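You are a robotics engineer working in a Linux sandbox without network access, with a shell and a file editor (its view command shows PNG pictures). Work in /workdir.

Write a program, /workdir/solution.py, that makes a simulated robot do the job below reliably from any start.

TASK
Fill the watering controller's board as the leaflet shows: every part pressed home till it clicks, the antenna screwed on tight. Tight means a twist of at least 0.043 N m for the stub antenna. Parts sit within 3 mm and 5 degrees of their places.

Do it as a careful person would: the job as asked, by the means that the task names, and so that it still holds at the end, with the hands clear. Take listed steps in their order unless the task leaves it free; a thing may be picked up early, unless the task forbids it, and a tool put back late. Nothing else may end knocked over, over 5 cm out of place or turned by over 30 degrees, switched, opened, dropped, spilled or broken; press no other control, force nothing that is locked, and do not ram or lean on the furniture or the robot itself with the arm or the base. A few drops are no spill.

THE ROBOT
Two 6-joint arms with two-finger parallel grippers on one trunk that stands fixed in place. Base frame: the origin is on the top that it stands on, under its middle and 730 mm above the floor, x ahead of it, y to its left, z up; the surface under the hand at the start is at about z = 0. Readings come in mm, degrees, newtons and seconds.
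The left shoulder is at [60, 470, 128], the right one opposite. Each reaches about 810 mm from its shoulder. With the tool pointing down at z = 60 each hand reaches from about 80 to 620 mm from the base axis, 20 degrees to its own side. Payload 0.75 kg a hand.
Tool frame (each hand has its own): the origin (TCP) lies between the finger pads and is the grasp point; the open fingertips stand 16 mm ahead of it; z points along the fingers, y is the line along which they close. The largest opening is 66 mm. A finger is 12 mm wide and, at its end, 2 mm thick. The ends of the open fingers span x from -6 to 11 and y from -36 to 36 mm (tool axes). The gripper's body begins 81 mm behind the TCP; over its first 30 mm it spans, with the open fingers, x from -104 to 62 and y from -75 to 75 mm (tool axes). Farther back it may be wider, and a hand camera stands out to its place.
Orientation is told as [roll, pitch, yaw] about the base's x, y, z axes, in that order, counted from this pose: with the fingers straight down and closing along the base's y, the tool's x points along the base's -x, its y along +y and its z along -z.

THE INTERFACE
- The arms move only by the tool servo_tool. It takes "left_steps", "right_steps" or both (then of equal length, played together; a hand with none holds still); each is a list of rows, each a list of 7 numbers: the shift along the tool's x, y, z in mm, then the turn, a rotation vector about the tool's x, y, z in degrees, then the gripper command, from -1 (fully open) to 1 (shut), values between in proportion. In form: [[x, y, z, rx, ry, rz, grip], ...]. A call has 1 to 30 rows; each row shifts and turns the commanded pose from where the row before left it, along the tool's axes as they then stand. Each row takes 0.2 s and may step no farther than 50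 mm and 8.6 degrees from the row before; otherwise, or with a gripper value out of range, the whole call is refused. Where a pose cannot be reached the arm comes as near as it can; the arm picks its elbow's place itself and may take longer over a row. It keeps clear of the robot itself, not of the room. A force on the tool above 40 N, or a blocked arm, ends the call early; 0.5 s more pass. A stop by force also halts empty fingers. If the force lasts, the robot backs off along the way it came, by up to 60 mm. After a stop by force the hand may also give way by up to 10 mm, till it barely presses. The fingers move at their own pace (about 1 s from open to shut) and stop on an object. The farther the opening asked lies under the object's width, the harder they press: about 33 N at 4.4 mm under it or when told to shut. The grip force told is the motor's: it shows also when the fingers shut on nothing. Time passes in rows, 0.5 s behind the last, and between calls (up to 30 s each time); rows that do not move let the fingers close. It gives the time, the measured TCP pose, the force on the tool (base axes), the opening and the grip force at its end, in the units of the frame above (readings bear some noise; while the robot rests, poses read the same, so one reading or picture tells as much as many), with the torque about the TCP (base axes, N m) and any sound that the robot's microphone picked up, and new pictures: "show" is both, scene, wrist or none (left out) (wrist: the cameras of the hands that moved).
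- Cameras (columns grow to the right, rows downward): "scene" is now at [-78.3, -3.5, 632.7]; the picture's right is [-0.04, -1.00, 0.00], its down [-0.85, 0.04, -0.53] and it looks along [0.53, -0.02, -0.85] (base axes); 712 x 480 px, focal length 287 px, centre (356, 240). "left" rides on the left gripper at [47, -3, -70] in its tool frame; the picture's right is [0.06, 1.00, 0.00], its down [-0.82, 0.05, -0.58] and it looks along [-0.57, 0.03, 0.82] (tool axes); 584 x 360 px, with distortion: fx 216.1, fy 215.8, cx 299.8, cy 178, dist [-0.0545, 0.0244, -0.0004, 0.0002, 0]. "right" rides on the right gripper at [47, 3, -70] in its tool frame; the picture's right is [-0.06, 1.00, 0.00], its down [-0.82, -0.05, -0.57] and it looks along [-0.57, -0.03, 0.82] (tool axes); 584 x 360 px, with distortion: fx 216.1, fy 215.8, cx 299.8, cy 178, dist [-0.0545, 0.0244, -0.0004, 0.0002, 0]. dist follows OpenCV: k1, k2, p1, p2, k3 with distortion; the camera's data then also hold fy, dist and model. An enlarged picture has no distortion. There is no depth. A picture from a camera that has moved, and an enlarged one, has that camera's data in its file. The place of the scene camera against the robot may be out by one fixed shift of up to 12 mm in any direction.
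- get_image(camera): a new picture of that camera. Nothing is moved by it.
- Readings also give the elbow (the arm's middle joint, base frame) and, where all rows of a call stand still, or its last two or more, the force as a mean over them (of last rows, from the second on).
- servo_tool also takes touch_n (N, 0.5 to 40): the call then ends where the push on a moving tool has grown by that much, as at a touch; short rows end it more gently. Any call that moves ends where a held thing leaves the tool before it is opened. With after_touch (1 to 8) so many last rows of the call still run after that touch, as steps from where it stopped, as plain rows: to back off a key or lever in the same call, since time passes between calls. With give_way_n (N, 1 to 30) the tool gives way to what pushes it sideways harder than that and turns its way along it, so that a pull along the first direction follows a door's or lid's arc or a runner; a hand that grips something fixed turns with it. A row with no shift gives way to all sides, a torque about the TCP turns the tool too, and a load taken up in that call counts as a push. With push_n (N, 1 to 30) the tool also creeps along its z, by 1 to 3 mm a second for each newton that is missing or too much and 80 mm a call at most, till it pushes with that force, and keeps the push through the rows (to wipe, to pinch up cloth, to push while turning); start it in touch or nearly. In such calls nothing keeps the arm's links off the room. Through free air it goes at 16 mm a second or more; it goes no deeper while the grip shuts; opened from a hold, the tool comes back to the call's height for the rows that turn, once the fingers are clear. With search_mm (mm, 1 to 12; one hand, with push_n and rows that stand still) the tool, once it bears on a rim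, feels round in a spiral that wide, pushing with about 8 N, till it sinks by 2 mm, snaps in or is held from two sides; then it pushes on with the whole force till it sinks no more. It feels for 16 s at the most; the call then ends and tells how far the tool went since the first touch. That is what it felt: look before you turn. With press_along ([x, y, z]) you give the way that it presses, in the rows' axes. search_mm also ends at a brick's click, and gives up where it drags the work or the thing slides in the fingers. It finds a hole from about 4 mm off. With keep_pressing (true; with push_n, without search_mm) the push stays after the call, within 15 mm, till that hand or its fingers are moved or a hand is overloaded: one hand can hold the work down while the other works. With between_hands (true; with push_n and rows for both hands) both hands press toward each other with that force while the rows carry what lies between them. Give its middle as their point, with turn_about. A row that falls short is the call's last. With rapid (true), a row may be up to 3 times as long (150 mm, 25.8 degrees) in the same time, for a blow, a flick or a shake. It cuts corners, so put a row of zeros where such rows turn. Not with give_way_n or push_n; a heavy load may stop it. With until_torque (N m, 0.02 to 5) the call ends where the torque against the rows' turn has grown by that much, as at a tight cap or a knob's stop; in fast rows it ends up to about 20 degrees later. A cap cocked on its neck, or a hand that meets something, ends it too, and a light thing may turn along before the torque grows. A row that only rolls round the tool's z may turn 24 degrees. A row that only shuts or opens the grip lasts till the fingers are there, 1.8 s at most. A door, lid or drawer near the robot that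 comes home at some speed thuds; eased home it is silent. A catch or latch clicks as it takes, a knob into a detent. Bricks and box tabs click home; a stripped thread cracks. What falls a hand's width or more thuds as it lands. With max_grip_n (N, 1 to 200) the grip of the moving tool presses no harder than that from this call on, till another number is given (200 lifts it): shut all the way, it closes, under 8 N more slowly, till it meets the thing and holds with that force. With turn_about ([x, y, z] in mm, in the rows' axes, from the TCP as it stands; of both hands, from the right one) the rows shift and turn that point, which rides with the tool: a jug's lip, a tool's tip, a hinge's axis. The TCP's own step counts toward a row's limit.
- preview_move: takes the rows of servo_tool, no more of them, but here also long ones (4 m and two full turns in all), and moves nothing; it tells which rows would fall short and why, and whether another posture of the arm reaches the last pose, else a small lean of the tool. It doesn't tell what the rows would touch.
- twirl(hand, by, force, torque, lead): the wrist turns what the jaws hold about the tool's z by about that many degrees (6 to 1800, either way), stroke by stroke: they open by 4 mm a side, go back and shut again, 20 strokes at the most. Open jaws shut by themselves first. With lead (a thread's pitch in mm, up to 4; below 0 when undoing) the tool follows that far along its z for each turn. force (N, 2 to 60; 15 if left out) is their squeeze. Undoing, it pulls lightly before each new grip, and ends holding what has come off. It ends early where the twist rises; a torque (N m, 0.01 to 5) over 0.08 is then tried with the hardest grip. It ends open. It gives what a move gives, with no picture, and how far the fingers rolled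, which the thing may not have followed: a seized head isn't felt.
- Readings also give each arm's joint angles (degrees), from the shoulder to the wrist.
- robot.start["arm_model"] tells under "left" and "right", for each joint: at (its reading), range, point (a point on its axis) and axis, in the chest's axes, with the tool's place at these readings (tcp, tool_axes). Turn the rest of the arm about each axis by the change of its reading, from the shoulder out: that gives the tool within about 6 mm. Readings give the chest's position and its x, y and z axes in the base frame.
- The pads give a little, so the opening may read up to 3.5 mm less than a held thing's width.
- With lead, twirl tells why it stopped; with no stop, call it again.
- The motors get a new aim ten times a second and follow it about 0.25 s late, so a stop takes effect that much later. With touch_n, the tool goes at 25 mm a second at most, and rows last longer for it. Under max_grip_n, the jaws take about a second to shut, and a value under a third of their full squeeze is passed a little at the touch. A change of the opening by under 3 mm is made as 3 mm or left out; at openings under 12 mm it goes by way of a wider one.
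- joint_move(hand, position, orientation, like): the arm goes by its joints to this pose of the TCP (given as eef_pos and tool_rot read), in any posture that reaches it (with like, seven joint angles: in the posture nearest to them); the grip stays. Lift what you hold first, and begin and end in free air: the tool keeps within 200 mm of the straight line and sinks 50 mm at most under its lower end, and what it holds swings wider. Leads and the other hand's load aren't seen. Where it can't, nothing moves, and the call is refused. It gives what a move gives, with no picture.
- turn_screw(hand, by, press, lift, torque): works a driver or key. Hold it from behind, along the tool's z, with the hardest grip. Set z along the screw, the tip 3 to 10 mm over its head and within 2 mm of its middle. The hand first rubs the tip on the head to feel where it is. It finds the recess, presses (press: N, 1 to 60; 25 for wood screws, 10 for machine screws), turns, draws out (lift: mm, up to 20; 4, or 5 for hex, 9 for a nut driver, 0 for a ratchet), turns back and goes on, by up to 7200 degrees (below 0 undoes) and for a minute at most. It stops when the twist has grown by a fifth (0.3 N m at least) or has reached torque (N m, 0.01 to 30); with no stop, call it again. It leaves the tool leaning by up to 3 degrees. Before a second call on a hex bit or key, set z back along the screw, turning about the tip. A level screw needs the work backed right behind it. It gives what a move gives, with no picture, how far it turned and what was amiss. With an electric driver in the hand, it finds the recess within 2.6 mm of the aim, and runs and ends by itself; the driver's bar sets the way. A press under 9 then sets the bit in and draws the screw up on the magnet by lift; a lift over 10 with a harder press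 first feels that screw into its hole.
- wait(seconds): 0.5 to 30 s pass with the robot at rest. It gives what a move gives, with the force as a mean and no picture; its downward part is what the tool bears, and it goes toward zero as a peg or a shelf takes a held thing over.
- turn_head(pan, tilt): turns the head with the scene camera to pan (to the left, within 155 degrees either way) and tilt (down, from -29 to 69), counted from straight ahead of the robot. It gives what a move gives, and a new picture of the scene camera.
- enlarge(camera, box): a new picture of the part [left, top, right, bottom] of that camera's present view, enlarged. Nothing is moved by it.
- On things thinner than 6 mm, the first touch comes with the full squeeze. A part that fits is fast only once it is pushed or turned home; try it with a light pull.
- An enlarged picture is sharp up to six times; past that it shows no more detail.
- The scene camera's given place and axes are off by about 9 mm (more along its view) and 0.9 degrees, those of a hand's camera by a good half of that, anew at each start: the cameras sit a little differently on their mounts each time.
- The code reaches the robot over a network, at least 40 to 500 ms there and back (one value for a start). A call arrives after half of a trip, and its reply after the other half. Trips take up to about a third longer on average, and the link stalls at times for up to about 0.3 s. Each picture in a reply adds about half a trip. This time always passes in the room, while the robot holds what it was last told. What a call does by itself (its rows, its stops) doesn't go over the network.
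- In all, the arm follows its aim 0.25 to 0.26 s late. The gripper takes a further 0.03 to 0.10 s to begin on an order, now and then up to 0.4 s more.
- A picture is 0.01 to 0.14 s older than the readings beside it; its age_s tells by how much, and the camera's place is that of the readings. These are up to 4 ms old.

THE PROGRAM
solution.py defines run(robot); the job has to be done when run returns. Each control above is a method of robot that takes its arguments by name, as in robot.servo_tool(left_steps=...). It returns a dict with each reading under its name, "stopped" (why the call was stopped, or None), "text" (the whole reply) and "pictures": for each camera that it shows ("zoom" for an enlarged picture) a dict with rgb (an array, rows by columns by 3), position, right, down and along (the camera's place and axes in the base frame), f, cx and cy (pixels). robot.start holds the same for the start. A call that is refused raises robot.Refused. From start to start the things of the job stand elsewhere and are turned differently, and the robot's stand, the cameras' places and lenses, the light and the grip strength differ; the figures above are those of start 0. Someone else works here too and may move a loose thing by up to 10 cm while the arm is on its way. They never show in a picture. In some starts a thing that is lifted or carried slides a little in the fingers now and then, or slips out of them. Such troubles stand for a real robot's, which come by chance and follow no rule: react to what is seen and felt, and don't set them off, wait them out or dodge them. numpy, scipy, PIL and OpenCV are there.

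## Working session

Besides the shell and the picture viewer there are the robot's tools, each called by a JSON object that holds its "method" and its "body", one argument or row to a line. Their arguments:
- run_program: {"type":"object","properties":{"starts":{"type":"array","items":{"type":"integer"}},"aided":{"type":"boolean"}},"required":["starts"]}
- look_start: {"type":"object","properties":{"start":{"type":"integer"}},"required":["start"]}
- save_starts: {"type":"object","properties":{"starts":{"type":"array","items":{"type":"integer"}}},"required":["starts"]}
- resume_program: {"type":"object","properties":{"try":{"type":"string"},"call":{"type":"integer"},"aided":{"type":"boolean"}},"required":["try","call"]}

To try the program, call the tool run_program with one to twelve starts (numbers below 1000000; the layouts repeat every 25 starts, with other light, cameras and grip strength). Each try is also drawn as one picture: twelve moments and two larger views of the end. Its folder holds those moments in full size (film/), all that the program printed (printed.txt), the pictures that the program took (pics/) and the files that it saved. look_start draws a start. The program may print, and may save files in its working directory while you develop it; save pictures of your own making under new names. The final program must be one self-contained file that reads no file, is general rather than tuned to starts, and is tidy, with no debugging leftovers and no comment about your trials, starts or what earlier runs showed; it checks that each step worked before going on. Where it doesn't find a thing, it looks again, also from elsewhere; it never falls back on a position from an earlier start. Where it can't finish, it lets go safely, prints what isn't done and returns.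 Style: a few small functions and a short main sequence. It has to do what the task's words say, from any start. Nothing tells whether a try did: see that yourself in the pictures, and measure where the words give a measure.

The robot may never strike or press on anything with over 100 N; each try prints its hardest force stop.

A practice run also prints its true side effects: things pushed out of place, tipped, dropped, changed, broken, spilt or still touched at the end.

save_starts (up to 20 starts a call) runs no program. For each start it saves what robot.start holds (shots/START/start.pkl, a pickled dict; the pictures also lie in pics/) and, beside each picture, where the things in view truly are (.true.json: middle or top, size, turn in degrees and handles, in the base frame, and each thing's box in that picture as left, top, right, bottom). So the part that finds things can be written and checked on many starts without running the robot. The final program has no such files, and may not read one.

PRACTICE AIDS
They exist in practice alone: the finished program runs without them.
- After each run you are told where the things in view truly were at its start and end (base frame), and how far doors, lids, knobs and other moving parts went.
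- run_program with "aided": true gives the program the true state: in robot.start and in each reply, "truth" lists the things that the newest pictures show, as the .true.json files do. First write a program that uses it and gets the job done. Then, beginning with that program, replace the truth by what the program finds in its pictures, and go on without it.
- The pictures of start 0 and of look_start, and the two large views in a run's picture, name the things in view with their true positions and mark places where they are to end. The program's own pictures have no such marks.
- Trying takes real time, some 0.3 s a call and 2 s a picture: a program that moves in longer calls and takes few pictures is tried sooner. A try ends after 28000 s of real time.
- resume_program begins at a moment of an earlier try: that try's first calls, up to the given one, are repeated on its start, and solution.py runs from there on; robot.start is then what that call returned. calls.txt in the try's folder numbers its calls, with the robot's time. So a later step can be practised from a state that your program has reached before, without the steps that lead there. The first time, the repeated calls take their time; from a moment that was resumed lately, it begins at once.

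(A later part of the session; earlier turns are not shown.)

```bash
cd /workdir && cat src/d_*.py src/e_*.py src/f_*.py
```

```text
# ---------------------------------------------------------------- the arms' kinematics

SIDES = {'left': -1, 'right': 1}
DOWN = np.diag([-1.0, 1, -1])
UPPER_ARM, CRANK, FOREARM, HAND = 305.94, 11.31, 300.0, 199.8
LIMITS = np.array([[-175, -104, 2, -175, -105, -175], [175, 70, 178, 175, 126, 175]])


def shoulder(side):
    return np.array([60, -470 * side, 128.0])


def links(q, side):
    """The elbow, the wrist and the tool's pose at these joint angles."""
    swing = rot([0, 0, side * q[0]])
    elbow = shoulder(side) + swing @ rot([0, q[1] + CRANK, 0])[:, 2] * UPPER_ARM
    forearm = swing @ rot([0, q[1] + q[2], 0])
    wrist = elbow + FOREARM * forearm[:, 2]
    R = forearm @ rot([0, 0, side * q[3]]) @ rot([0, q[4], 0]) @ rot([0, 0, side * q[5]])
    return elbow, wrist, pose(wrist + HAND * R[:, 2], R)


def forward(q, side):
    return links(q, side)[2]


def inverse(T, side):
    """Joint angles for tool poses, elbow up and wrist bent down; NaN where out of reach."""
    R = T[..., :3, :3]
    x, y, z = np.moveaxis(T[..., :3, 3] - HAND * R[..., 2] - shoulder(side), -1, 0)
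    swing, span, slope = np.arctan2(y, x), np.sqrt(x * x + y * y + z * z), np.arctan2(np.hypot(x, y), z)
    with np.errstate(invalid='ignore'):
        upper = slope - np.arccos((UPPER_ARM ** 2 + span ** 2 - FOREARM ** 2) / (2 * UPPER_ARM * span))
        fore = slope + np.arccos((FOREARM ** 2 + span ** 2 - UPPER_ARM ** 2) / (2 * FOREARM * span))
    cs, ss, cf, sf = np.cos(swing), np.sin(swing), np.cos(fore), np.sin(fore)
    axes = np.stack([cs * cf, ss * cf, -sf, -ss, cs, 0 * cs, cs * sf, ss * sf, cf], -1)
    M = axes.reshape(R.shape) @ R
    crank = np.radians(CRANK)
    return np.degrees(np.stack([
        side * swing, upper - crank, fore - upper + crank, side * np.arctan2(M[..., 1, 2], M[..., 0, 2]),
        np.arccos(np.clip(M[..., 2, 2], -1, 1)), side * np.arctan2(M[..., 2, 1], -M[..., 2, 0])], -1))


def slack(q, side):
    """How far gravity bends each joint, and how far friction lets it trail its aim."""
    elbow, wrist, T = links(q, side)
    hand, origin = wrist + 90 * T[:3, 2], shoulder(side)
    hinge, roll = rot([0, 0, side * q[0]])[:, 1], unit(wrist - elbow)

    def lever(point, pivot, axis):
        return np.cross(point - pivot, -UP) @ axis / 1000

    upper = 0.9 * lever(elbow, origin, hinge) + 0.5 * lever(wrist, origin, hinge) + lever(hand, origin, hinge)
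    fore = 0.5 * lever(wrist, elbow, hinge) + lever(hand, elbow, hinge)
    sag = [0, 1.26 * upper, fore, 4.5 * side * lever(hand, wrist, roll),
           2.8 * lever(hand, wrist, unit(np.cross(roll, T[:3, 2]))), 0]
    return np.array(sag), np.array([0.135, 0.2 + 0.7 * abs(upper), 0.3, 0.12, 0.17, 0.11])


def yielding(q, side, point, force):
    """How far the joints' aims must lead for the tool to press with `force` at a point of its own."""
    here = apply(forward(q, side), point)
    levers = np.array([apply(forward(q + 0.01 * axis, side), point) - here for axis in np.eye(6)])
    return levers @ force / np.radians(0.01) / 1000 * [0.6, 0.2, 0.24, 1.8, 1.1, 4]


# ---------------------------------------------------------------- the gripper's shape

TIP = np.array([3.55, 0, 15.9])  # middle of the fingers' end edges


def finger(gap, way, *sections):
    return Solid([(x, way * (gap / 2 + y), z) for z, xs, ys in sections for x in xs for y in ys], 'dark')


def fingers(gap):
    end, back = (15.9, (-1.44, 8.55), (-0.08, 1.5)), (-42, (-23, 20), (5.9, 28))
    return [finger(gap, way, end, back) for way in (-1, 1)]


def finger_roots(gap):
    return [finger(gap, way, (-28, (-18, 18), (4, 22)), (-40, (-30, 30), (4, 28)), (-78, (-30, 30), (4, 30)))
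            for way in (-1, 1)]


HAND_BODY = [box(0, 0, 42, 152, -101, -76, 'dark'), box(51, 0, 26, 32, -95, -66, 'dark'),
             Solid([(x, y, z) for x, z in ((-30, -100), (-106, -98), (-116, -112), (-75, -140), (-30, -135))
                    for y in (-26, 26)], 'dark'),
             box(0, 0, 84, 84, -235, -85, 'dark', 25)]
FINGER_POINTS = edge_points(fingers(0.2), 5)
BODY_POINTS = edge_points(HAND_BODY[:3] + finger_roots(30), 18)
BODY_POINTS = np.vstack([BODY_POINTS, edge_points(HAND_BODY[3:], 40)])


# ---------------------------------------------------------------- the robot

class Trouble(Exception):
    """A step did not go as planned."""


class Failure(Exception):
    """The job cannot be finished."""


class Rig:
    """The link to the robot, with its newest readings."""

    def __init__(self, robot):
        self.robot, self.readings, self.sounds = robot, dict(robot.start), []
        self.lenses = dict(robot.start['pictures'])
        self.greys = {camera: bench_grey(picture['rgb']) for camera, picture in self.lenses.items()}

    def call(self, name, **arguments):
        try:
            reply = getattr(self.robot, name)(**arguments)
        except self.robot.Refused as refusal:
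            raise Trouble(f'{name} was refused: {refusal}')
        self.readings.update(reply)
        for heard in re.findall('heard:.*', reply['text']):
            self.sounds += re.findall('snap|click|pop|crack', heard)
        return reply

    @property
    def latched(self):
        """Whether the last sound since the list was cleared was that of a part going home."""
        return self.sounds[-1:] in (['snap'], ['click'])

    def zoom(self, camera, point, focal):
        """An enlarged view around a point in the camera's frame, with about that focal length."""
        lens = self.lenses[camera]
        size = np.array(lens['rgb'].shape[1::-1])
        half = size / 2 * min(lens['f'] / focal, 1)
        middle = np.clip([lens['cx'], lens['cy']] + lens['f'] * point[:2] / point[2], half, size - half)
        reply = self.call('enlarge', camera=camera, box=[*map(float, np.r_[middle - half, middle + half])])
        return View(reply['pictures']['zoom'], self.greys[camera])


class Arm:
    """One arm. Poses are true ones in the world; joint angles are as the motors read them."""
    LOW, HIGH = np.array([-30, -60, 25, -120, 15, -171]), np.array([150, 67, 153, 120, 121, 171])

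    def __init__(self, rig, hand):
        self.rig, self.hand, self.side = rig, hand, SIDES[hand]
        self.base, self.zero = np.eye(4), np.zeros(6)
        self.local = np.eye(4)  # correction from what the hand's camera saw where it now is
        self.mount = self.told_mount = inv(self.read_pose) @ camera_pose(rig.lenses[hand])
        self.aim, self.grip = self.q, -1.0  # what the joints and the fingers were last told
        self.trail, self.surplus = np.zeros(6), np.zeros(6)  # the side on which friction holds, and the lag beyond it
        self.in_step = self.parked = False
        self.part = self.held = None  # the part in the hand, and its pose there

    def reading(self, name):
        return self.rig.readings[f'{self.hand}_{name}']

    @property
    def read_pose(self):
        turn = Rotation.from_euler('xyz', self.reading('tool_rot'), degrees=True).as_matrix()
        return pose(self.reading('eef_pos'), turn @ DOWN)

    @property
    def q(self):
        q, coarse = inverse(self.read_pose, self.side), np.delete(self.reading('joint angles'), 2)
        return q if (abs(q - coarse) < 2).all() else coarse

    @property
    def tool(self):
        return self.tool_at(self.q)

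    @property
    def camera(self):
        return self.tool @ self.mount

    def tool_at(self, q):
        return self.local @ self.base @ forward(q + self.zero, self.side)

    def joints(self, T):
        return inverse(inv(self.local @ self.base) @ T, self.side) - self.zero

    def strain(self, T):
        """How near poses come to the joints' limits or to a stretched arm; infinite beyond."""
        q = self.joints(T)
        room = np.nan_to_num(np.minimum(q - self.LOW, self.HIGH - q), nan=-1).min(-1)
        return np.where(room > 0, 3 * np.exp(-abs(room) / 9), np.inf)

    def look(self, point, focal):
        return self.rig.zoom(self.hand, apply(inv(self.camera), point), focal)

    def own_fingers(self):
        """The fingers in the camera's frame."""
        gap = self.reading('finger_gap')
        return moved(fingers(gap + 1) + finger_roots(gap), inv(self.mount))

    def aim_for(self, q):
        """What the joints must be told so as to stand at these angles, for all their sag and friction."""
        sag, band = slack(q, self.side)
        return q - sag + band * self.trail + self.surplus

    def command(self, name, **arguments):
        """Call a move. After a stop, or a row that fell short, the aim is no longer known well."""
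        reply, self.parked = self.rig.call(name, **arguments), False
        if reply['stopped'] or 'out of reach' in reply['text']:
            self.aim, self.in_step = self.q, False
            raise Trouble(reply['stopped'] or 'the arm fell short')

    def jump(self, q):
        """Go by the joints, through free air."""
        self.trail, self.surplus = np.sign(q - self.q), np.zeros(6)
        aim = self.aim_for(q)
        T = forward(aim, self.side)
        angles = Rotation.from_matrix(T[:3, :3] @ DOWN).as_euler('xyz', degrees=True)
        self.command('joint_move', hand=self.hand, position=T[:3, 3].tolist(), orientation=angles.tolist(),
                     like=np.insert(aim, 2, 0).tolist())
        self.aim, self.in_step = aim, True

    def servo(self, steps, **options):
        """Play steps of the tool (shift and turn) with the present grip."""
        rows = [[*map(float, step), self.grip] for step in steps]
        for first in range(0, len(rows), 30):
            self.command('servo_tool', **{f'{self.hand}_steps': rows[first:first + 30]}, **options)

    def lead(self, aims):
        """Tell the joints each of these aims in turn."""
        poses = [forward(aim, self.side) for aim in (self.aim, *aims)]
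        self.servo([step for a, b in zip(poses, poses[1:]) for step in steps_between(a, b)] + [np.zeros(6)])
        self.aim = aims[-1]

    def follow(self, path):
        """Lead the joints along a path. Part of the lag that they show now will last for a short way."""
        q, aims = self.q, []
        self.surplus = 0.7 * (self.aim - self.aim_for(q) + self.surplus)
        for target in path:
            self.trail = np.clip(self.trail + (target - q) / 0.03, -1, 1)
            self.surplus = self.surplus * np.exp(-(np.abs(target - q).max() / 3) ** 2)
            aims.append(self.aim_for(target))
            q = target
        self.lead(aims)
        self.in_step &= abs(self.q - q).max() < 4

    def push(self, *forces):
        """Have the foot of the held part press with each of these forces in turn."""
        self.lead([self.aim_for(self.q) + yielding(self.q, self.side, self.held[:3, 3], force) for force in forces])

    def relax(self):
        """Take the load off whatever the hand touches."""
        self.trail, self.surplus = np.zeros(6), np.zeros(6)
        self.lead([self.aim_for(self.q)])

    def glide(self, T, pace=20):
        """Go the straight way to a pose, `pace` mm in each row."""
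        start = self.tool
        count = int(max(apart(start, T) / (pace, 6))) + 1
        path = self.joints(np.array([nudged(start, offset(T, start) * k / count) for k in range(1, count + 1)]))
        if not ((path > self.LOW - 6) & (path < self.HIGH + 3)).all():
            raise Trouble('the way leads out of reach')
        self.follow(path)

    def raised(self, q, terrain):
        """The posture lifted from the shoulder till the hand and its load are well over everything."""
        points, floor = np.vstack([BODY_POINTS, finger_points(self.reading('finger_gap'))]), 80
        if self.part:
            points, floor = np.vstack([points, apply(self.held, self.part.kind.corners)]), 58
        for _ in range(4):
            T = self.tool_at(q)
            rise = max(15 - terrain.clearance(apply(T, points), 24), floor - apply(T, points)[:, 2].min(), 0)
            q = q - np.eye(6)[1] * np.degrees(min(rise, 60) / norm(T[:2, 3] - shoulder(self.side)[:2]))
        return q

    def travel(self, end, terrain):
        """Go up, across, and down to another posture."""
        def leg(a, b, pace):
            count = int(max(*apart(self.tool_at(a), self.tool_at(b)) / (pace, 7.5), abs(b - a).max() / 7.5)) + 1
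            return list(np.linspace(a, b, count + 1)[1:])

        high = self.raised(self.q, terrain), self.raised(end, terrain)
        if not self.in_step:
            self.follow(leg(self.q, high[0], 25))
            self.jump(self.raised(high[0] - np.eye(6)[1] * 4, terrain))
        across = [self.raised(q, terrain) for q in leg(*high, 38)]
        self.follow(leg(self.q, high[0], 25) + across + leg(high[1], end, 20))

    def miss(self, T):
        """How far the fingertips are from where this pose has them."""
        return apply(self.tool, TIP) - apply(T, TIP)

    def set_gap(self, gap):
        self.grip = float(np.clip(1 - gap / 33, -1, 1))
        self.servo([np.zeros(6)])

    def roll(self, angle, pace, **options):
        """Turn the hand about its own axis, clockwise as seen from behind it."""
        count = int(abs(angle) / pace) + 1
        self.servo([(0, 0, 0, 0, 0, angle / count)] * count, **options)
        self.aim = self.aim + self.side * angle * np.eye(6)[5]

    def room_to_roll(self, way):
        """The angle through which the hand can still be turned clockwise (1) or back (-1)."""
        return way * (self.HIGH[5] - 8) - self.side * self.q[5]


def steps_between(A, B):
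    """Equal steps from one pose to another, each short enough for one row."""
    length, angle = apart(A, B)
    count = int(max(length / 48, angle / 8.4)) + 1
    poses = [nudged(A, offset(B, A) * k / count) for k in range(count + 1)]
    return [offset(inv(a) @ b, np.eye(4)) for a, b in zip(poses, poses[1:])]


# ---------------------------------------------------------------- calibration

BOARD_BULK = [s for s in BOARD if s.colour not in ('line', 'any')]
# Views of the board for one arm: place aimed at on its own side, distance, turn and lean of the hand.
SIGHTS = [((40, 0), 200, 0, (0, 0)), ((60, 20), 110, 0, (0, 10)), ((80, -30), 100, -80, (-25, 0)),
          ((20, 30), 100, 10, (20, -25)), ((90, 40), 100, 80, (25, 15)), ((60, -40), 100, 165, (0, -20)),
          ((90, 0), 90, 120, (-10, 30))]


def parking(arm):
    return inverse(pose((250, -520 * arm.side, 330), DOWN), arm.side)


def on_level(camera, rays, height):
    """Where rays of a camera meet a level plane."""
    rays = rays @ camera[:3, :3].T
    return camera[:3, 3] + rays * (height - camera[2, 3]) / np.minimum(rays[..., 2:], -0.05)


def level(T):
    """The board's pose with the tilt and the height that it must have."""
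    return pose((*T[:2, 3], BOARD_TOP), turn_onto(T[:3, 2], UP) @ T[:3, :3])


def board_guesses(view, camera):
    """Poses of the board that suit the large green patches in the picture."""
    green = np.uint8((likeness(view.tones, 'board') > 0.5) & (norm(view.tones[..., :2], axis=2) > 0.25))
    green = cv2.morphologyEx(cv2.morphologyEx(green, cv2.MORPH_OPEN, np.ones((3, 3))), cv2.MORPH_CLOSE, np.ones((5, 5)))
    for outline in cv2.findContours(green, cv2.RETR_EXTERNAL, cv2.CHAIN_APPROX_SIMPLE)[0]:
        ground = on_level(camera, view.rays(outline[:, 0]), BOARD_TOP)
        middle, size, angle = cv2.minAreaRect(np.float32(ground[:, :2]))
        if 200 < max(size) < 350 and 130 < min(size) < 260:
            angle += 90 * (size[1] > size[0])
            yield from (pose((*middle, BOARD_TOP), rot([0, 0, angle + half])) for half in (0, 180))


def search_board(view, guess, hiding, radius, seated=()):
    """Fit the board where the guess may be out by `radius` mm and some degrees."""
    ray = view.rays(view.size / 2)
    centre = ray * (guess[:3, 3] @ guess[:3, 2]) / (ray @ guess[:3, 2])
    span = 0.5 * centre[2] * view.size[1] / view.f + 30
    patch = Patch(view, centre, span + radius, span / 60)
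    patch.hide(hiding)
    near = [s for s in [*BOARD_BULK, *seated]
            if norm(apply(guess, s.middle) - centre) + s.radius < span * 1.3 or span > 130]
    tries = [patch.best_place(near, pose(turn=rot(ray * turn)) @ guess) for turn in (-6, -3, 0, 3, 6)] if near else []
    return fit(view, [*BOARD, *seated], max(tries, key=lambda t: t[0], default=(0, guess))[1], 20, doubt(20, 20), hiding)


def see_fingers(arm):
    """The fit of the open fingers in the hand's own picture, if it is a good one."""
    view = arm.look(apply(arm.tool, (0, 0, 5)), 420)
    found = fit(view, fingers(arm.reading('finger_gap')), inv(arm.mount), 40, doubt(5, 1))
    note('fingers', found.score)  #D
    return [found] if found.score > 0.7 else []


def sight_poses(arm, board):
    """The places of SIGHTS with the hand's pose for each, leaning outward as far as its reach needs."""
    for (u, v), distance, turn, lean in SIGHTS:
        target = apply(board, (arm.side * u, v, 0))
        outward = unit(np.cross(target - shoulder(arm.side), UP))
        for extra in (0, 10, 20, 30, 40):
            R = rot(outward * extra) @ rot([-arm.side * lean[0], lean[1], 0]) @ rot([0, 0, -arm.side * turn]) @ DOWN
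            T = pose(target - R[:, 2] * distance, R)
            if arm.strain(T) < 2:
                yield target, T
                break


def calibrate(arm, board):
    """Learn the joints' zero errors and the camera's true place from views of board and fingers."""
    sights, tips = [], []

    def adopt(x):
        arm.base, arm.zero, arm.mount = pose(x[:3]), x[3:9], arm.told_mount @ nudged(np.eye(4), x[9:])
        return x

    def whitened(T, found, floor):
        spread = found.spread + np.diag(np.repeat(np.square(floor), 3))
        return np.linalg.solve(np.linalg.cholesky(spread), offset(T, found.pose))

    def misses(x):
        adopt(x)
        return np.concatenate(
            [x / [15, 15, 3, 1, 0.4, 0.4, 2, 2, 2, 4, 4, 4, 0.7, 0.7, 0.7]]
            + [whitened(inv(arm.tool_at(q) @ arm.mount) @ board, found, (0.4, 0.12)) for q, found in sights]
            + [whitened(inv(arm.mount), found, (0.1, 0.1)) for found in tips])

    x = adopt(np.zeros(15))
    for target, T in sight_poses(arm, board):
        arm.jump(arm.joints(T))
        if not tips:
            tips = see_fingers(arm)
            x = adopt(least_squares(misses, x).x)
        view = arm.look(target, 260 if T[2, 3] > 170 else 380)
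        found = search_board(view, inv(arm.camera) @ board, arm.own_fingers(), 50 if len(sights) < 3 else 20)
        note('sight', found.score)  #D
        if found.score > 0.55:
            sights.append((arm.q, found))
        x = adopt(least_squares(misses, x, loss='soft_l1').x)
    note('calibrated', arm.hand, x, np.sqrt(np.mean(misses(x)[15:] ** 2)) if sights else 0)  #D
    return len(tips) > 0 and len(sights) >= 4
```

```bash
cd /workdir && cat src/g_*.py src/h_*.py src/i_*.py
```

```text
# ---------------------------------------------------------------- finding the parts

@dataclass(eq=False)
class Part:
    name: str
    pose: np.ndarray
    lifted: bool = False
    failures: int = 0
    tried: list = field(default_factory=list)  # the arms and grips that have been tried on it

    @property
    def kind(self):
        return KINDS[self.name]

    @property
    def middle(self):
        return apply(self.pose, self.kind.middle)

    @property
    def solids(self):
        return moved(self.kind.solids, self.pose)

    def covers(self, point, margin):
        return min(s.distance(point) for s in self.solids) < margin


def find_mat(view, camera, board):
    """The mat's pose, sought all round its usual place under the board."""
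    usual = inv(camera) @ pose((*apply(board, (0, 40, 0))[:2], MAT_TOP), board[:3, :3])
    guesses = [usual]
    for radius in (450, 500, 560):
        guess = Patch(view, usual[:3, 3], radius, 4).best_place(MAT, usual)[1]
        guesses.append(inv(camera) @ pose(on_level(camera, unit(guess[:3, 3]), MAT_TOP), board[:3, :3]))
    fits = [fit(view, MAT, guess, 16, doubt(30, 5, camera[2, :3], 0.5, 0.1)) for guess in guesses]
    return camera @ max(fits, key=lambda f: f.score).pose


def lying_poses(kind, steady=0):
    """A kind's resting poses under every turn about the vertical: upright, or at least so steady."""
    return [pose(turn=rot([0, 0, turn])) @ rest for rest, margin in kind.rests if margin > steady or rest[2, 2] > 0.99
            for turn in range(0, 1 if kind.round and abs(rest[2, 2]) > 0.9 else 360, 15)]


def usual_poses(kind):
    """Upright, but for the plain blocks, which lie on any side."""
    return lying_poses(kind, 90 * (len(kind.sockets) > 1))


def any_poses(kind, step=20):
    """A kind's poses under every turn, each just touching the ground."""
    count = np.arange(int(41000 / step ** 2)) + 0.5
    z, around = 1 - 2 * count / len(count), 2.39996 * count * (not kind.round)
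    ups = np.c_[np.sqrt(1 - z * z) * np.cos(around), np.sqrt(1 - z * z) * np.sin(around), z][::1 + 7 * kind.round]
    turns = [rot([0, 0, turn]) @ turn_onto(up, UP) for up in ups for turn in range(0, 360, step)]
    return [pose(-(kind.corners @ R[2]).min() * UP, R) for R in turns]


def search(view, camera, kind, point, ground, poses, radius, hiding=(), beside=(), keep=5):
    """The best fit among poses of a kind near a point; its `merit` ranks it against others."""
    sight = unit(apply(inv(camera), point))
    patch = Patch(view, apply(inv(camera), point), kind.radius + radius, 1.2)
    patch.hide(hiding)
    tries = []
    for T in poses:
        middle = apply(T, kind.middle)
        T = inv(camera) @ shifted(T, on_level(camera, sight, ground + middle[2]) - middle)
        score, T = patch.best_place(kind.solids, T)
        place = apply(T, kind.middle)
        tries.append((score, shifted(T, place * (ground + middle[2] - camera[2, 3]) / (camera[2, :3] @ place) - place)))
    chosen, fits = [], []
    for score, T in sorted(tries, key=lambda t: -t[0]):
        if score > 110 and len(chosen) < keep and all(apart(T, other)[1] > 25 for other in chosen):
            chosen.append(T)
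    reach = int(4 * view.f / apply(inv(camera), point)[2]) + 2
    for T in chosen:
        for height, tilt in ((1, 1.5), (3, 15)):
            prior = doubt(10, 15, camera[2, :3], height, tilt)
            found = fit(view, kind.solids, T, reach, prior, [*hiding, *beside], 0.3 * reach + 1)
            found.merit = found.score * patch.score(kind.solids, found.pose) * (1 if tilt < 5 else 0.95)
            fits.append(found)
    return max(fits, key=lambda f: f.merit, default=Fit(tries[0][1]))


def spots(view, camera, mat, board, feet):
    """Places on the work area where something stands out from the bench, each with how much."""
    small = cv2.resize(view.rgb, None, fx=1 / 8, fy=1 / 8, interpolation=cv2.INTER_AREA)
    plain = cv2.medianBlur(np.uint8(np.clip(small * 120, 0, 255)), 19) / 120
    contrast = norm((view.tones[..., :3] - tones(cv2.resize(plain, tuple(view.size)))) * [1, 1, 0.6], axis=2)
    contrast += np.hypot(*edge_directions(view.tones[..., :3], 0.15)) * 0.5 + np.clip(0.15 * (view.rough - 2), 0, 0.3)
    pixels = np.dstack(np.meshgrid(*map(np.arange, view.size)))
    points = on_level(camera, view.rays(pixels), MAT_TOP + 5)
    on_mat, on_board = apply(inv(mat), points), apply(inv(board), points)
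    free = (on_mat[..., 1] < 270) & (abs(on_mat[..., 0]) < 520) & (points[..., 0] > 60)
    free &= (abs(on_board[..., 0]) > 146) | (abs(on_board[..., 1] - 3) > 108)
    free = np.uint8(free & np.all([norm((points - foot)[..., :2], axis=2) > 120 for foot in feet], axis=0))
    front = apply(inv(camera) @ mat, [(u, -160, -MAT_TOP / 2) for u in (-400, 400)])
    cv2.line(free, *view.pixels(front).astype(int), 0, 11)
    mass = cv2.GaussianBlur(np.minimum(contrast, 0.6) * np.float32(free), (0, 0), 9)
    while True:
        _, most, _, (column, row) = cv2.minMaxLoc(mass)
        if most < 0.16:
            return
        yield most, points[row, column]
        cv2.circle(mass, (column, row), 27, 0, -1)


def best_view(views, camera, point):
    return min(views, key=lambda v: (abs(v.pixels(apply(inv(camera), point)) / v.size - 0.5)).max())


def drop_to_rest(part, way, terrain):
    """How far a part must slide along a way to just touch the ground."""
    skin = apply(part.pose, part.kind.skin)
    return next((by for by in np.arange(40, -40, -0.25) if terrain.clearance(skin + by * way, 0) >= 0), 0)


def identify(views, camera, terrain, places, wanted, known, poses_of, least):
    """Parts of the wanted kinds at these places, the most telling fits first."""
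    found, wanted = [], list(wanted)
    for names in ({n for n in wanted if KINDS[n].colour in HUES}, {n for n in wanted if KINDS[n].colour not in HUES}):
        candidates, poses = [], {name: poses_of(KINDS[name]) for name in names}
        for point in places:
            sure = [part for seen, part in candidates if seen.score > 0.77]
            if any(part.covers(point, 6) for part in known + found + sure):
                continue
            view = best_view(views, camera, point).around(apply(inv(camera), point), 75)
            near = Patch(view, apply(inv(camera), point), 22).tones
            for name in sorted(names - {part.name for part in sure if wanted.count(part.name) == 1}):
                if likeness(near, KINDS[name].colour).sum() < 60:
                    continue
                seen = search(view, camera, KINDS[name], point, terrain.ground(point), poses[name], 20, keep=3)
                part = Part(name, camera @ seen.pose)
                sight = unit(part.middle - camera[:3, 3])
                candidates.append((seen, Part(name, shifted(part.pose, sight * drop_to_rest(part, sight, terrain)))))
        for seen, part in sorted(candidates, key=lambda c: -c[0].merit):
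            clash = any(other.covers(part.middle, 12 if other.name == 'holder' else 4) or part.covers(other.middle, 4)
                        for other in known + found)
            if part.name in wanted and seen.score > least and not clash:
                wanted.remove(part.name)
                found.append(part)
                note('found', part.name, part.middle, tilt_of(part.pose), seen.score, seen.merit)  #D
    return found


# ---------------------------------------------------------------- planning grips

SLACK = 13.0  # how much wider than a part the fingers open
STANDOFF = 38.0  # from how far the hand looks at a part before it takes it


ARM_FOOT = [prism([rot([0, 0, turn + 22.5])[:2, 0] * 114 for turn in range(0, 360, 45)], 0, 18, 'dark'),
            disc(0, 0, 196, 0, 79, 'dark'), disc(0, 0, 140, 0, 132, 'dark')]
HEAD_POST = [disc(0, 0, 110, 0, 25, 'dark'), disc(-10, 0, 80, 0, 700, 'dark')]


class Terrain:
    """The height of everything on the bench.

    What stands behind the mat counts as a steep slope, with a bay for each part that lies there.
    """
    CELL, CORNER, SIZE = 2.0, np.array([-200, -750]), (550, 750)

    def __init__(self, mat, solids, strays=()):
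        self.places = np.dstack(np.meshgrid(*map(np.arange, self.SIZE), indexing='ij')) * self.CELL + self.CORNER
        heights = np.zeros(self.SIZE, np.float32)
        for s in sorted(moved(MAT, mat) + solids, key=lambda s: s.corners[:, 2].max()):
            outline = cv2.convexHull(np.int32(self.cells(s.corners)[:, ::-1]))
            cv2.fillConvexPoly(heights, outline, float(s.corners[:, 2].max()))
        self.mat = mat
        bays = [norm(self.places - point[:2], axis=2) - 30 for point in strays if self.behind(point) > 0]
        slope = 1.6 * np.min([self.behind(self.places), *bays], axis=0)
        self.heights = np.maximum(heights, np.float32(np.minimum(slope, 260)))
        self.widened = {by: cv2.dilate(self.heights, cv2.getStructuringElement(cv2.MORPH_ELLIPSE, (by + 1, by + 1)))
                        for by in (2, 10, 24)}
        self.widened[0] = cv2.erode(heights, np.ones((3, 3)))

    def behind(self, points):
        """How far points lie behind the mat's back edge."""
        return (points[..., :2] - self.mat[:2, 3]) @ self.mat[:2, 1] - 160

    def ground(self, point):
        return point[2] - self.clearance(point[None], 0)

    def cells(self, points):
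        return np.clip(np.round((points[..., :2] - self.CORNER) / self.CELL).astype(int), 0, np.array(self.SIZE) - 1)

    def clearance(self, points, by):
        """The least height of each set of points over whatever lies within `by` mm of them."""
        cells = self.cells(points)
        return (points[..., 2] - self.widened[by][cells[..., 0], cells[..., 1]]).min(-1)

    def free_spot(self, near):
        """The middle of a level, empty patch close to a place."""
        flat = cv2.morphologyEx(self.heights, cv2.MORPH_GRADIENT, np.ones((3, 3))) < 0.5
        room = cv2.distanceTransform(np.uint8(flat), cv2.DIST_L2, 5) * self.CELL
        worth = np.minimum(room, 45) + 0.3 * np.minimum(room, 90) - 0.2 * norm(self.places - near[:2], axis=2)
        best = np.unravel_index(np.where((self.heights < MAT_TOP + 1) & (self.places[..., 0] > 90), worth, -999).argmax(),
                                self.SIZE)
        return np.r_[self.places[best], self.heights[best]]


def finger_points(width):
    """Points on the fingers, both shut on that width and opened for it."""
    return np.vstack([FINGER_POINTS + [0, gap / 2, 0] * np.sign(FINGER_POINTS[:, 1:2] + 1e-6)
                      for gap in (width, width + SLACK)])


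@dataclass(eq=False)
class Grip:
    pose: np.ndarray  # of the tool in the part's frame
    width: float
    cost: float
    firm: bool  # good for pressing the part home


@functools.cache
def grips(name):
    """All ways to take a part by two opposite faces with the fingers clear of the rest of it."""
    kind, found = KINDS[name], []
    for solid in kind.holds:
        lengthwise = not any(solid is s for s in kind.solids)
        others = [s for s in kind.solids if s is not solid and s.marked and not kind.round and not lengthwise]
        frames = [rot([0, 0, turn]) for turn in range(0, 360, 30 if kind.round else 90)]
        for frame, lean in itertools.product([rot([90, 0, 0]), rot([-90, 0, 0])] if lengthwise else frames,
                                             range(-180, 180, 10)):
            R = frame @ rot([0, lean, 0]) @ DOWN
            width, tip = np.ptp(solid.corners @ R[:, 1]), TIP * [not kind.round or lean != 0, 1, 1]
            firm = solid is kind.handle and abs(lean) <= kind.upright
            clear = []
            for depth in (4, 2.5, 1.2, 0, -1.2, -2.5) if width < 66 - SLACK else ():
                G = pose(solid.middle + depth * R[:, 2] - R @ tip, R)
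                room = min([s.distance(apply(G, finger_points(width))).min() for s in others], default=9)
                if room > 1.4:
                    cost = 0.2 * abs(3 - depth) + 2 * np.exp(-room) + (solid is not kind.handle)
                    clear.append(Grip(G, width, cost, firm))
            found += clear[:5]
    return found


def grip_costs(arms, terrain, name, P):
    """For each arm and grip, how awkward it is with the part at this pose; infinite if it won't do."""
    options = grips(name)
    costs = np.full((len(arms), len(options)), np.inf)
    T = P @ np.array([grip.pose for grip in options])
    rows = np.flatnonzero(T[:, 2, 2] < -0.45)
    T = T[rows]
    back, lifted = T @ pose(-STANDOFF * UP), pose(STANDOFF * UP) @ T
    strain = np.array([np.max([arm.strain(way) for way in (T, back, lifted)], axis=0) for arm in arms])
    for row, tool, effort in zip(rows, T, strain.T):
        if np.isfinite(effort).any():
            costs[:, row] = effort + hand_cost(terrain, tool, options[row].width)
    return costs


def headroom(terrain, T, width):
    """How far the hand's body and its fingers are over whatever lies under them."""
    return terrain.clearance(apply(T, BODY_POINTS), 10), terrain.clearance(apply(T, finger_points(width)), 2)


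def hand_cost(terrain, T, width):
    """Grows with the hand's lean and its nearness to other things; infinite where it would bump."""
    body, tips = headroom(terrain, T, width)
    return np.inf if body < 3 or tips < -1 else 3 * (1 + T[2, 2]) + 4.5 * np.exp(-tips) + 3.5 * np.exp(-body / 6)


@dataclass
class Move:
    arm: Arm
    grip: Grip
    target: np.ndarray
    final: bool


def resting_places(terrain, part):
    """Poses in which a part could be put down for a new grip, each with the risk that it tips."""
    anchors = [part.middle, (150, 0), (300, 260), (300, -260)]
    spots = {tuple(terrain.free_spot(np.array(anchor, float))) for anchor in anchors}
    for spot, (rest, margin), turn in itertools.product(sorted(spots), part.kind.rests, range(0, 360, 30)):
        if margin > 7:
            T = pose(turn=rot([0, 0, turn])) @ rest
            yield shifted(T, spot - apply(T, part.kind.middle) * [1, 1, 0]), 30 / margin


class Planner:
    """Ways of one part to any of its goals, by way of the bench if one grip won't do."""

    def __init__(self, arms, terrain, part, goals):
        self.arms, self.terrain, self.part, self.goals = arms, terrain, part, list(goals)
        self.options = grips(part.name)
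        self.holding = np.array([2 * grip.cost for grip in self.options])
        self.seating = np.array([2 * self.costs(goal) for goal in goals])
        self.seating[..., [not grip.firm for grip in self.options]] = np.inf

    def costs(self, P):
        return grip_costs(self.arms, self.terrain, self.part.name, P)

    def places(self):
        """Poses on the bench, with what it takes to put the part there and the risk of that."""
        places, risks = zip(*resting_places(self.terrain, self.part))
        return list(places), np.array([self.costs(place) for place in places]), np.array(risks) + 5

    def onward(self):
        """For each goal or place, arm and grip: the cost from having the part in that grip to the end."""
        _, placing, risks = self.places
        onward = self.seating
        for _ in range(3):
            lying = (placing + onward.min(0) + self.holding).min((1, 2)) + risks
            onward = np.concatenate([self.seating, placing + lying[:, None, None]])
        return onward

    def first_move(self, shunned, thorough):
        """The first move of the best way, if there is any; unless thorough, a good direct way will do."""
        taking = self.costs(self.part.pose) + self.holding
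        taking += [[shunned(arm, grip) for grip in self.options] for arm in self.arms]
        targets, total = self.goals, taking + self.seating
        if (thorough or total.min() > 12) and np.isfinite(taking.min()):
            targets, total = self.goals + self.places[0], taking + self.onward()
        if not np.isfinite(total.min()):
            return None
        target, a, n = np.unravel_index(total.argmin(), total.shape)
        note('plan', self.arms[a].hand, n, self.options[n].width, 'lean', 180 - tilt_of(self.part.pose @ self.options[n].pose), 180 - tilt_of(targets[target] @ self.options[n].pose), 'to', targets[target][:3, 3], tilt_of(targets[target]), 'cost', total.min())  #D
        return Move(self.arms[a], self.options[n], targets[target], target < len(self.goals))


# ---------------------------------------------------------------- the bench

class Bench:
    """What is known of the board and of the things around it."""

    def __init__(self, rig):
        self.rig, self.arms = rig, [Arm(rig, hand) for hand in SIDES]
        self.camera = self.board = self.mat = self.holder = self.fell_at = None
        self.loose, self.seated, self.mistaken = [], [], []

    @property
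    def fixtures(self):
        return moved(HOLDER, self.holder.pose) if self.holder else []

    @property
    def feet(self):
        return [apply(arm.base, shoulder(arm.side)) * [1, 1, 0] for arm in self.arms]

    @property
    def fitted(self):
        """The solids of the seated parts, in the board's frame."""
        return [s for part in self.seated for s in part.solids]

    def terrain(self, without=None, parts=True):
        board = [s for s in BOARD if s.colour != 'line'] + self.fitted
        others = [s for part in self.loose if part is not without and parts for s in part.solids]
        robot = HEAD_POST + [s for foot in self.feet for s in moved(ARM_FOOT, pose(foot))]
        return Terrain(self.mat, moved(board, self.board) + self.fixtures + robot + others,
                       [part.middle for part in self.loose])

    def park(self, keep=None):
        for arm in self.arms:
            if arm is not keep and not arm.parked:
                arm.local = np.eye(4)
                if self.mat is None:
                    arm.jump(parking(arm))
                else:
                    arm.travel(parking(arm), self.terrain())
                arm.parked = True

    def see_board(self):
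        """Find the board from the head. The first time, this also settles where that camera is."""
        self.park()
        picture = self.rig.call('get_image', camera='scene')['pictures']['scene']
        whole = View(picture, self.rig.greys['scene'])
        camera = camera_pose(picture) if self.camera is None else self.camera
        guesses = [*board_guesses(whole, camera), *[self.board] * (self.board is not None)]
        if not guesses:
            raise Trouble('the board is not in view')
        view = self.rig.zoom('scene', apply(inv(camera), guesses[0][:3, 3]), 1150)
        found = max((search_board(view, inv(camera) @ guess, [], 25, self.fitted) for guess in guesses),
                    key=lambda f: f.score)
        note('board', found.score, (camera @ found.pose)[:3, 3])  #D
        if found.score < 0.45:
            raise Trouble('the board is not clear to see')
        self.board = level(camera @ found.pose)
        if self.camera is None:
            self.camera = self.board @ inv(found.pose)
            self.mat = find_mat(whole, self.camera, self.board)

    def set_up(self):
        """Find the board and calibrate both arms on it, anew where it has been moved meanwhile."""
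        self.park()
        self.rig.call('turn_head', pan=0, tilt=58)
        self.see_board()
        for arm in self.arms:
            for _ in range(4):
                board = self.board
                good = calibrate(arm, board)
                self.see_board()
                if good and (apart(board, self.board) < (1.5, 0.7)).all():
                    break
            else:
                raise Trouble(f'the {arm.hand} arm could not be calibrated')

    @property
    def missing(self):
        """The kinds of the parts that are neither seated nor known to lie somewhere."""
        names = [name for name, kind in KINDS.items() for _ in kind.seats]
        for part in self.loose + self.seated:
            names.remove(part.name)
        return names

    @property
    def known(self):
        """All parts whose place is known, and what has wrongly been taken for one."""
        seated = [Part(part.name, self.board @ part.pose) for part in self.seated]
        return self.loose + self.mistaken + seated + [self.holder] * bool(self.holder)

    def gather(self, views, camera, places, poses_of, least):
        """Look for the missing parts at these places in the views."""
        wanted = self.missing + ['holder'] * (not self.holder)
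        wanted = [name for name in wanted if name != 'antenna' or self.holder]
        for part in identify(views, camera, self.terrain(parts=False), places, wanted, self.known, poses_of, least):
            if part.name == 'holder':
                self.holder, part = part, Part('antenna', part.pose @ IN_HOLDER)
            self.loose.append(part)

    def forget(self, part):
        """Give up a part's place; for an antenna that has not been touched, its holder's too."""
        self.loose.remove(part)
        if part.name == 'antenna' and not part.lifted:
            self.holder = None

    def lying(self, name):
        return [part for part in self.loose if part.name == name]

    def overlook(self):
        """Views of the whole bench from the head, and the places in them where something stands out."""
        self.see_board()
        views = [self.rig.zoom('scene', apply(inv(self.camera), (x, y, 15)), 1100)
                 for x in (190, 420) for y in (310, 0, -310)]
        places = [spot for view in views for spot in spots(view, self.camera, self.mat, self.board, self.feet)
                  if best_view(views, self.camera, spot[1]) is view]
        return views, [point for _, point in sorted(places, key=lambda spot: -spot[0])]

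    def survey(self, name=None):
        """Bring the map up to date, ever more thoroughly till a part of that kind is on it.

        Tells the places where something stands out.
        """
        views, places = self.overlook()
        for part in [part for part in self.loose if all(part is not arm.part for arm in self.arms)]:
            if not any(part.covers(point, 15) for point in places):
                note('gone', part.name, part.middle)  #D
                self.forget(part)
        behind = [point for point in places if apply(inv(self.mat), point)[1] > 170]
        places = [point for point in places if apply(inv(self.mat), point)[1] <= 170]
        if self.fell_at is not None:
            on_board = apply(self.board, [(u, v, 8) for u in range(-135, 136, 30) for v in range(-90, 91, 30)])
            places += [point for point in on_board if norm((point - self.fell_at)[:2]) < 110]
            places.sort(key=lambda point: norm(point - self.fell_at))
        self.gather(views, self.camera, places, usual_poses, 0.77)
        for where, poses_of, least in ((places, lying_poses, 0.5), (behind, lying_poses, 0.58), (places, any_poses, 0.5)):
            self.gather(views, self.camera, where, poses_of, least)
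            if name is None or self.lying(name):
                break
        return places
```

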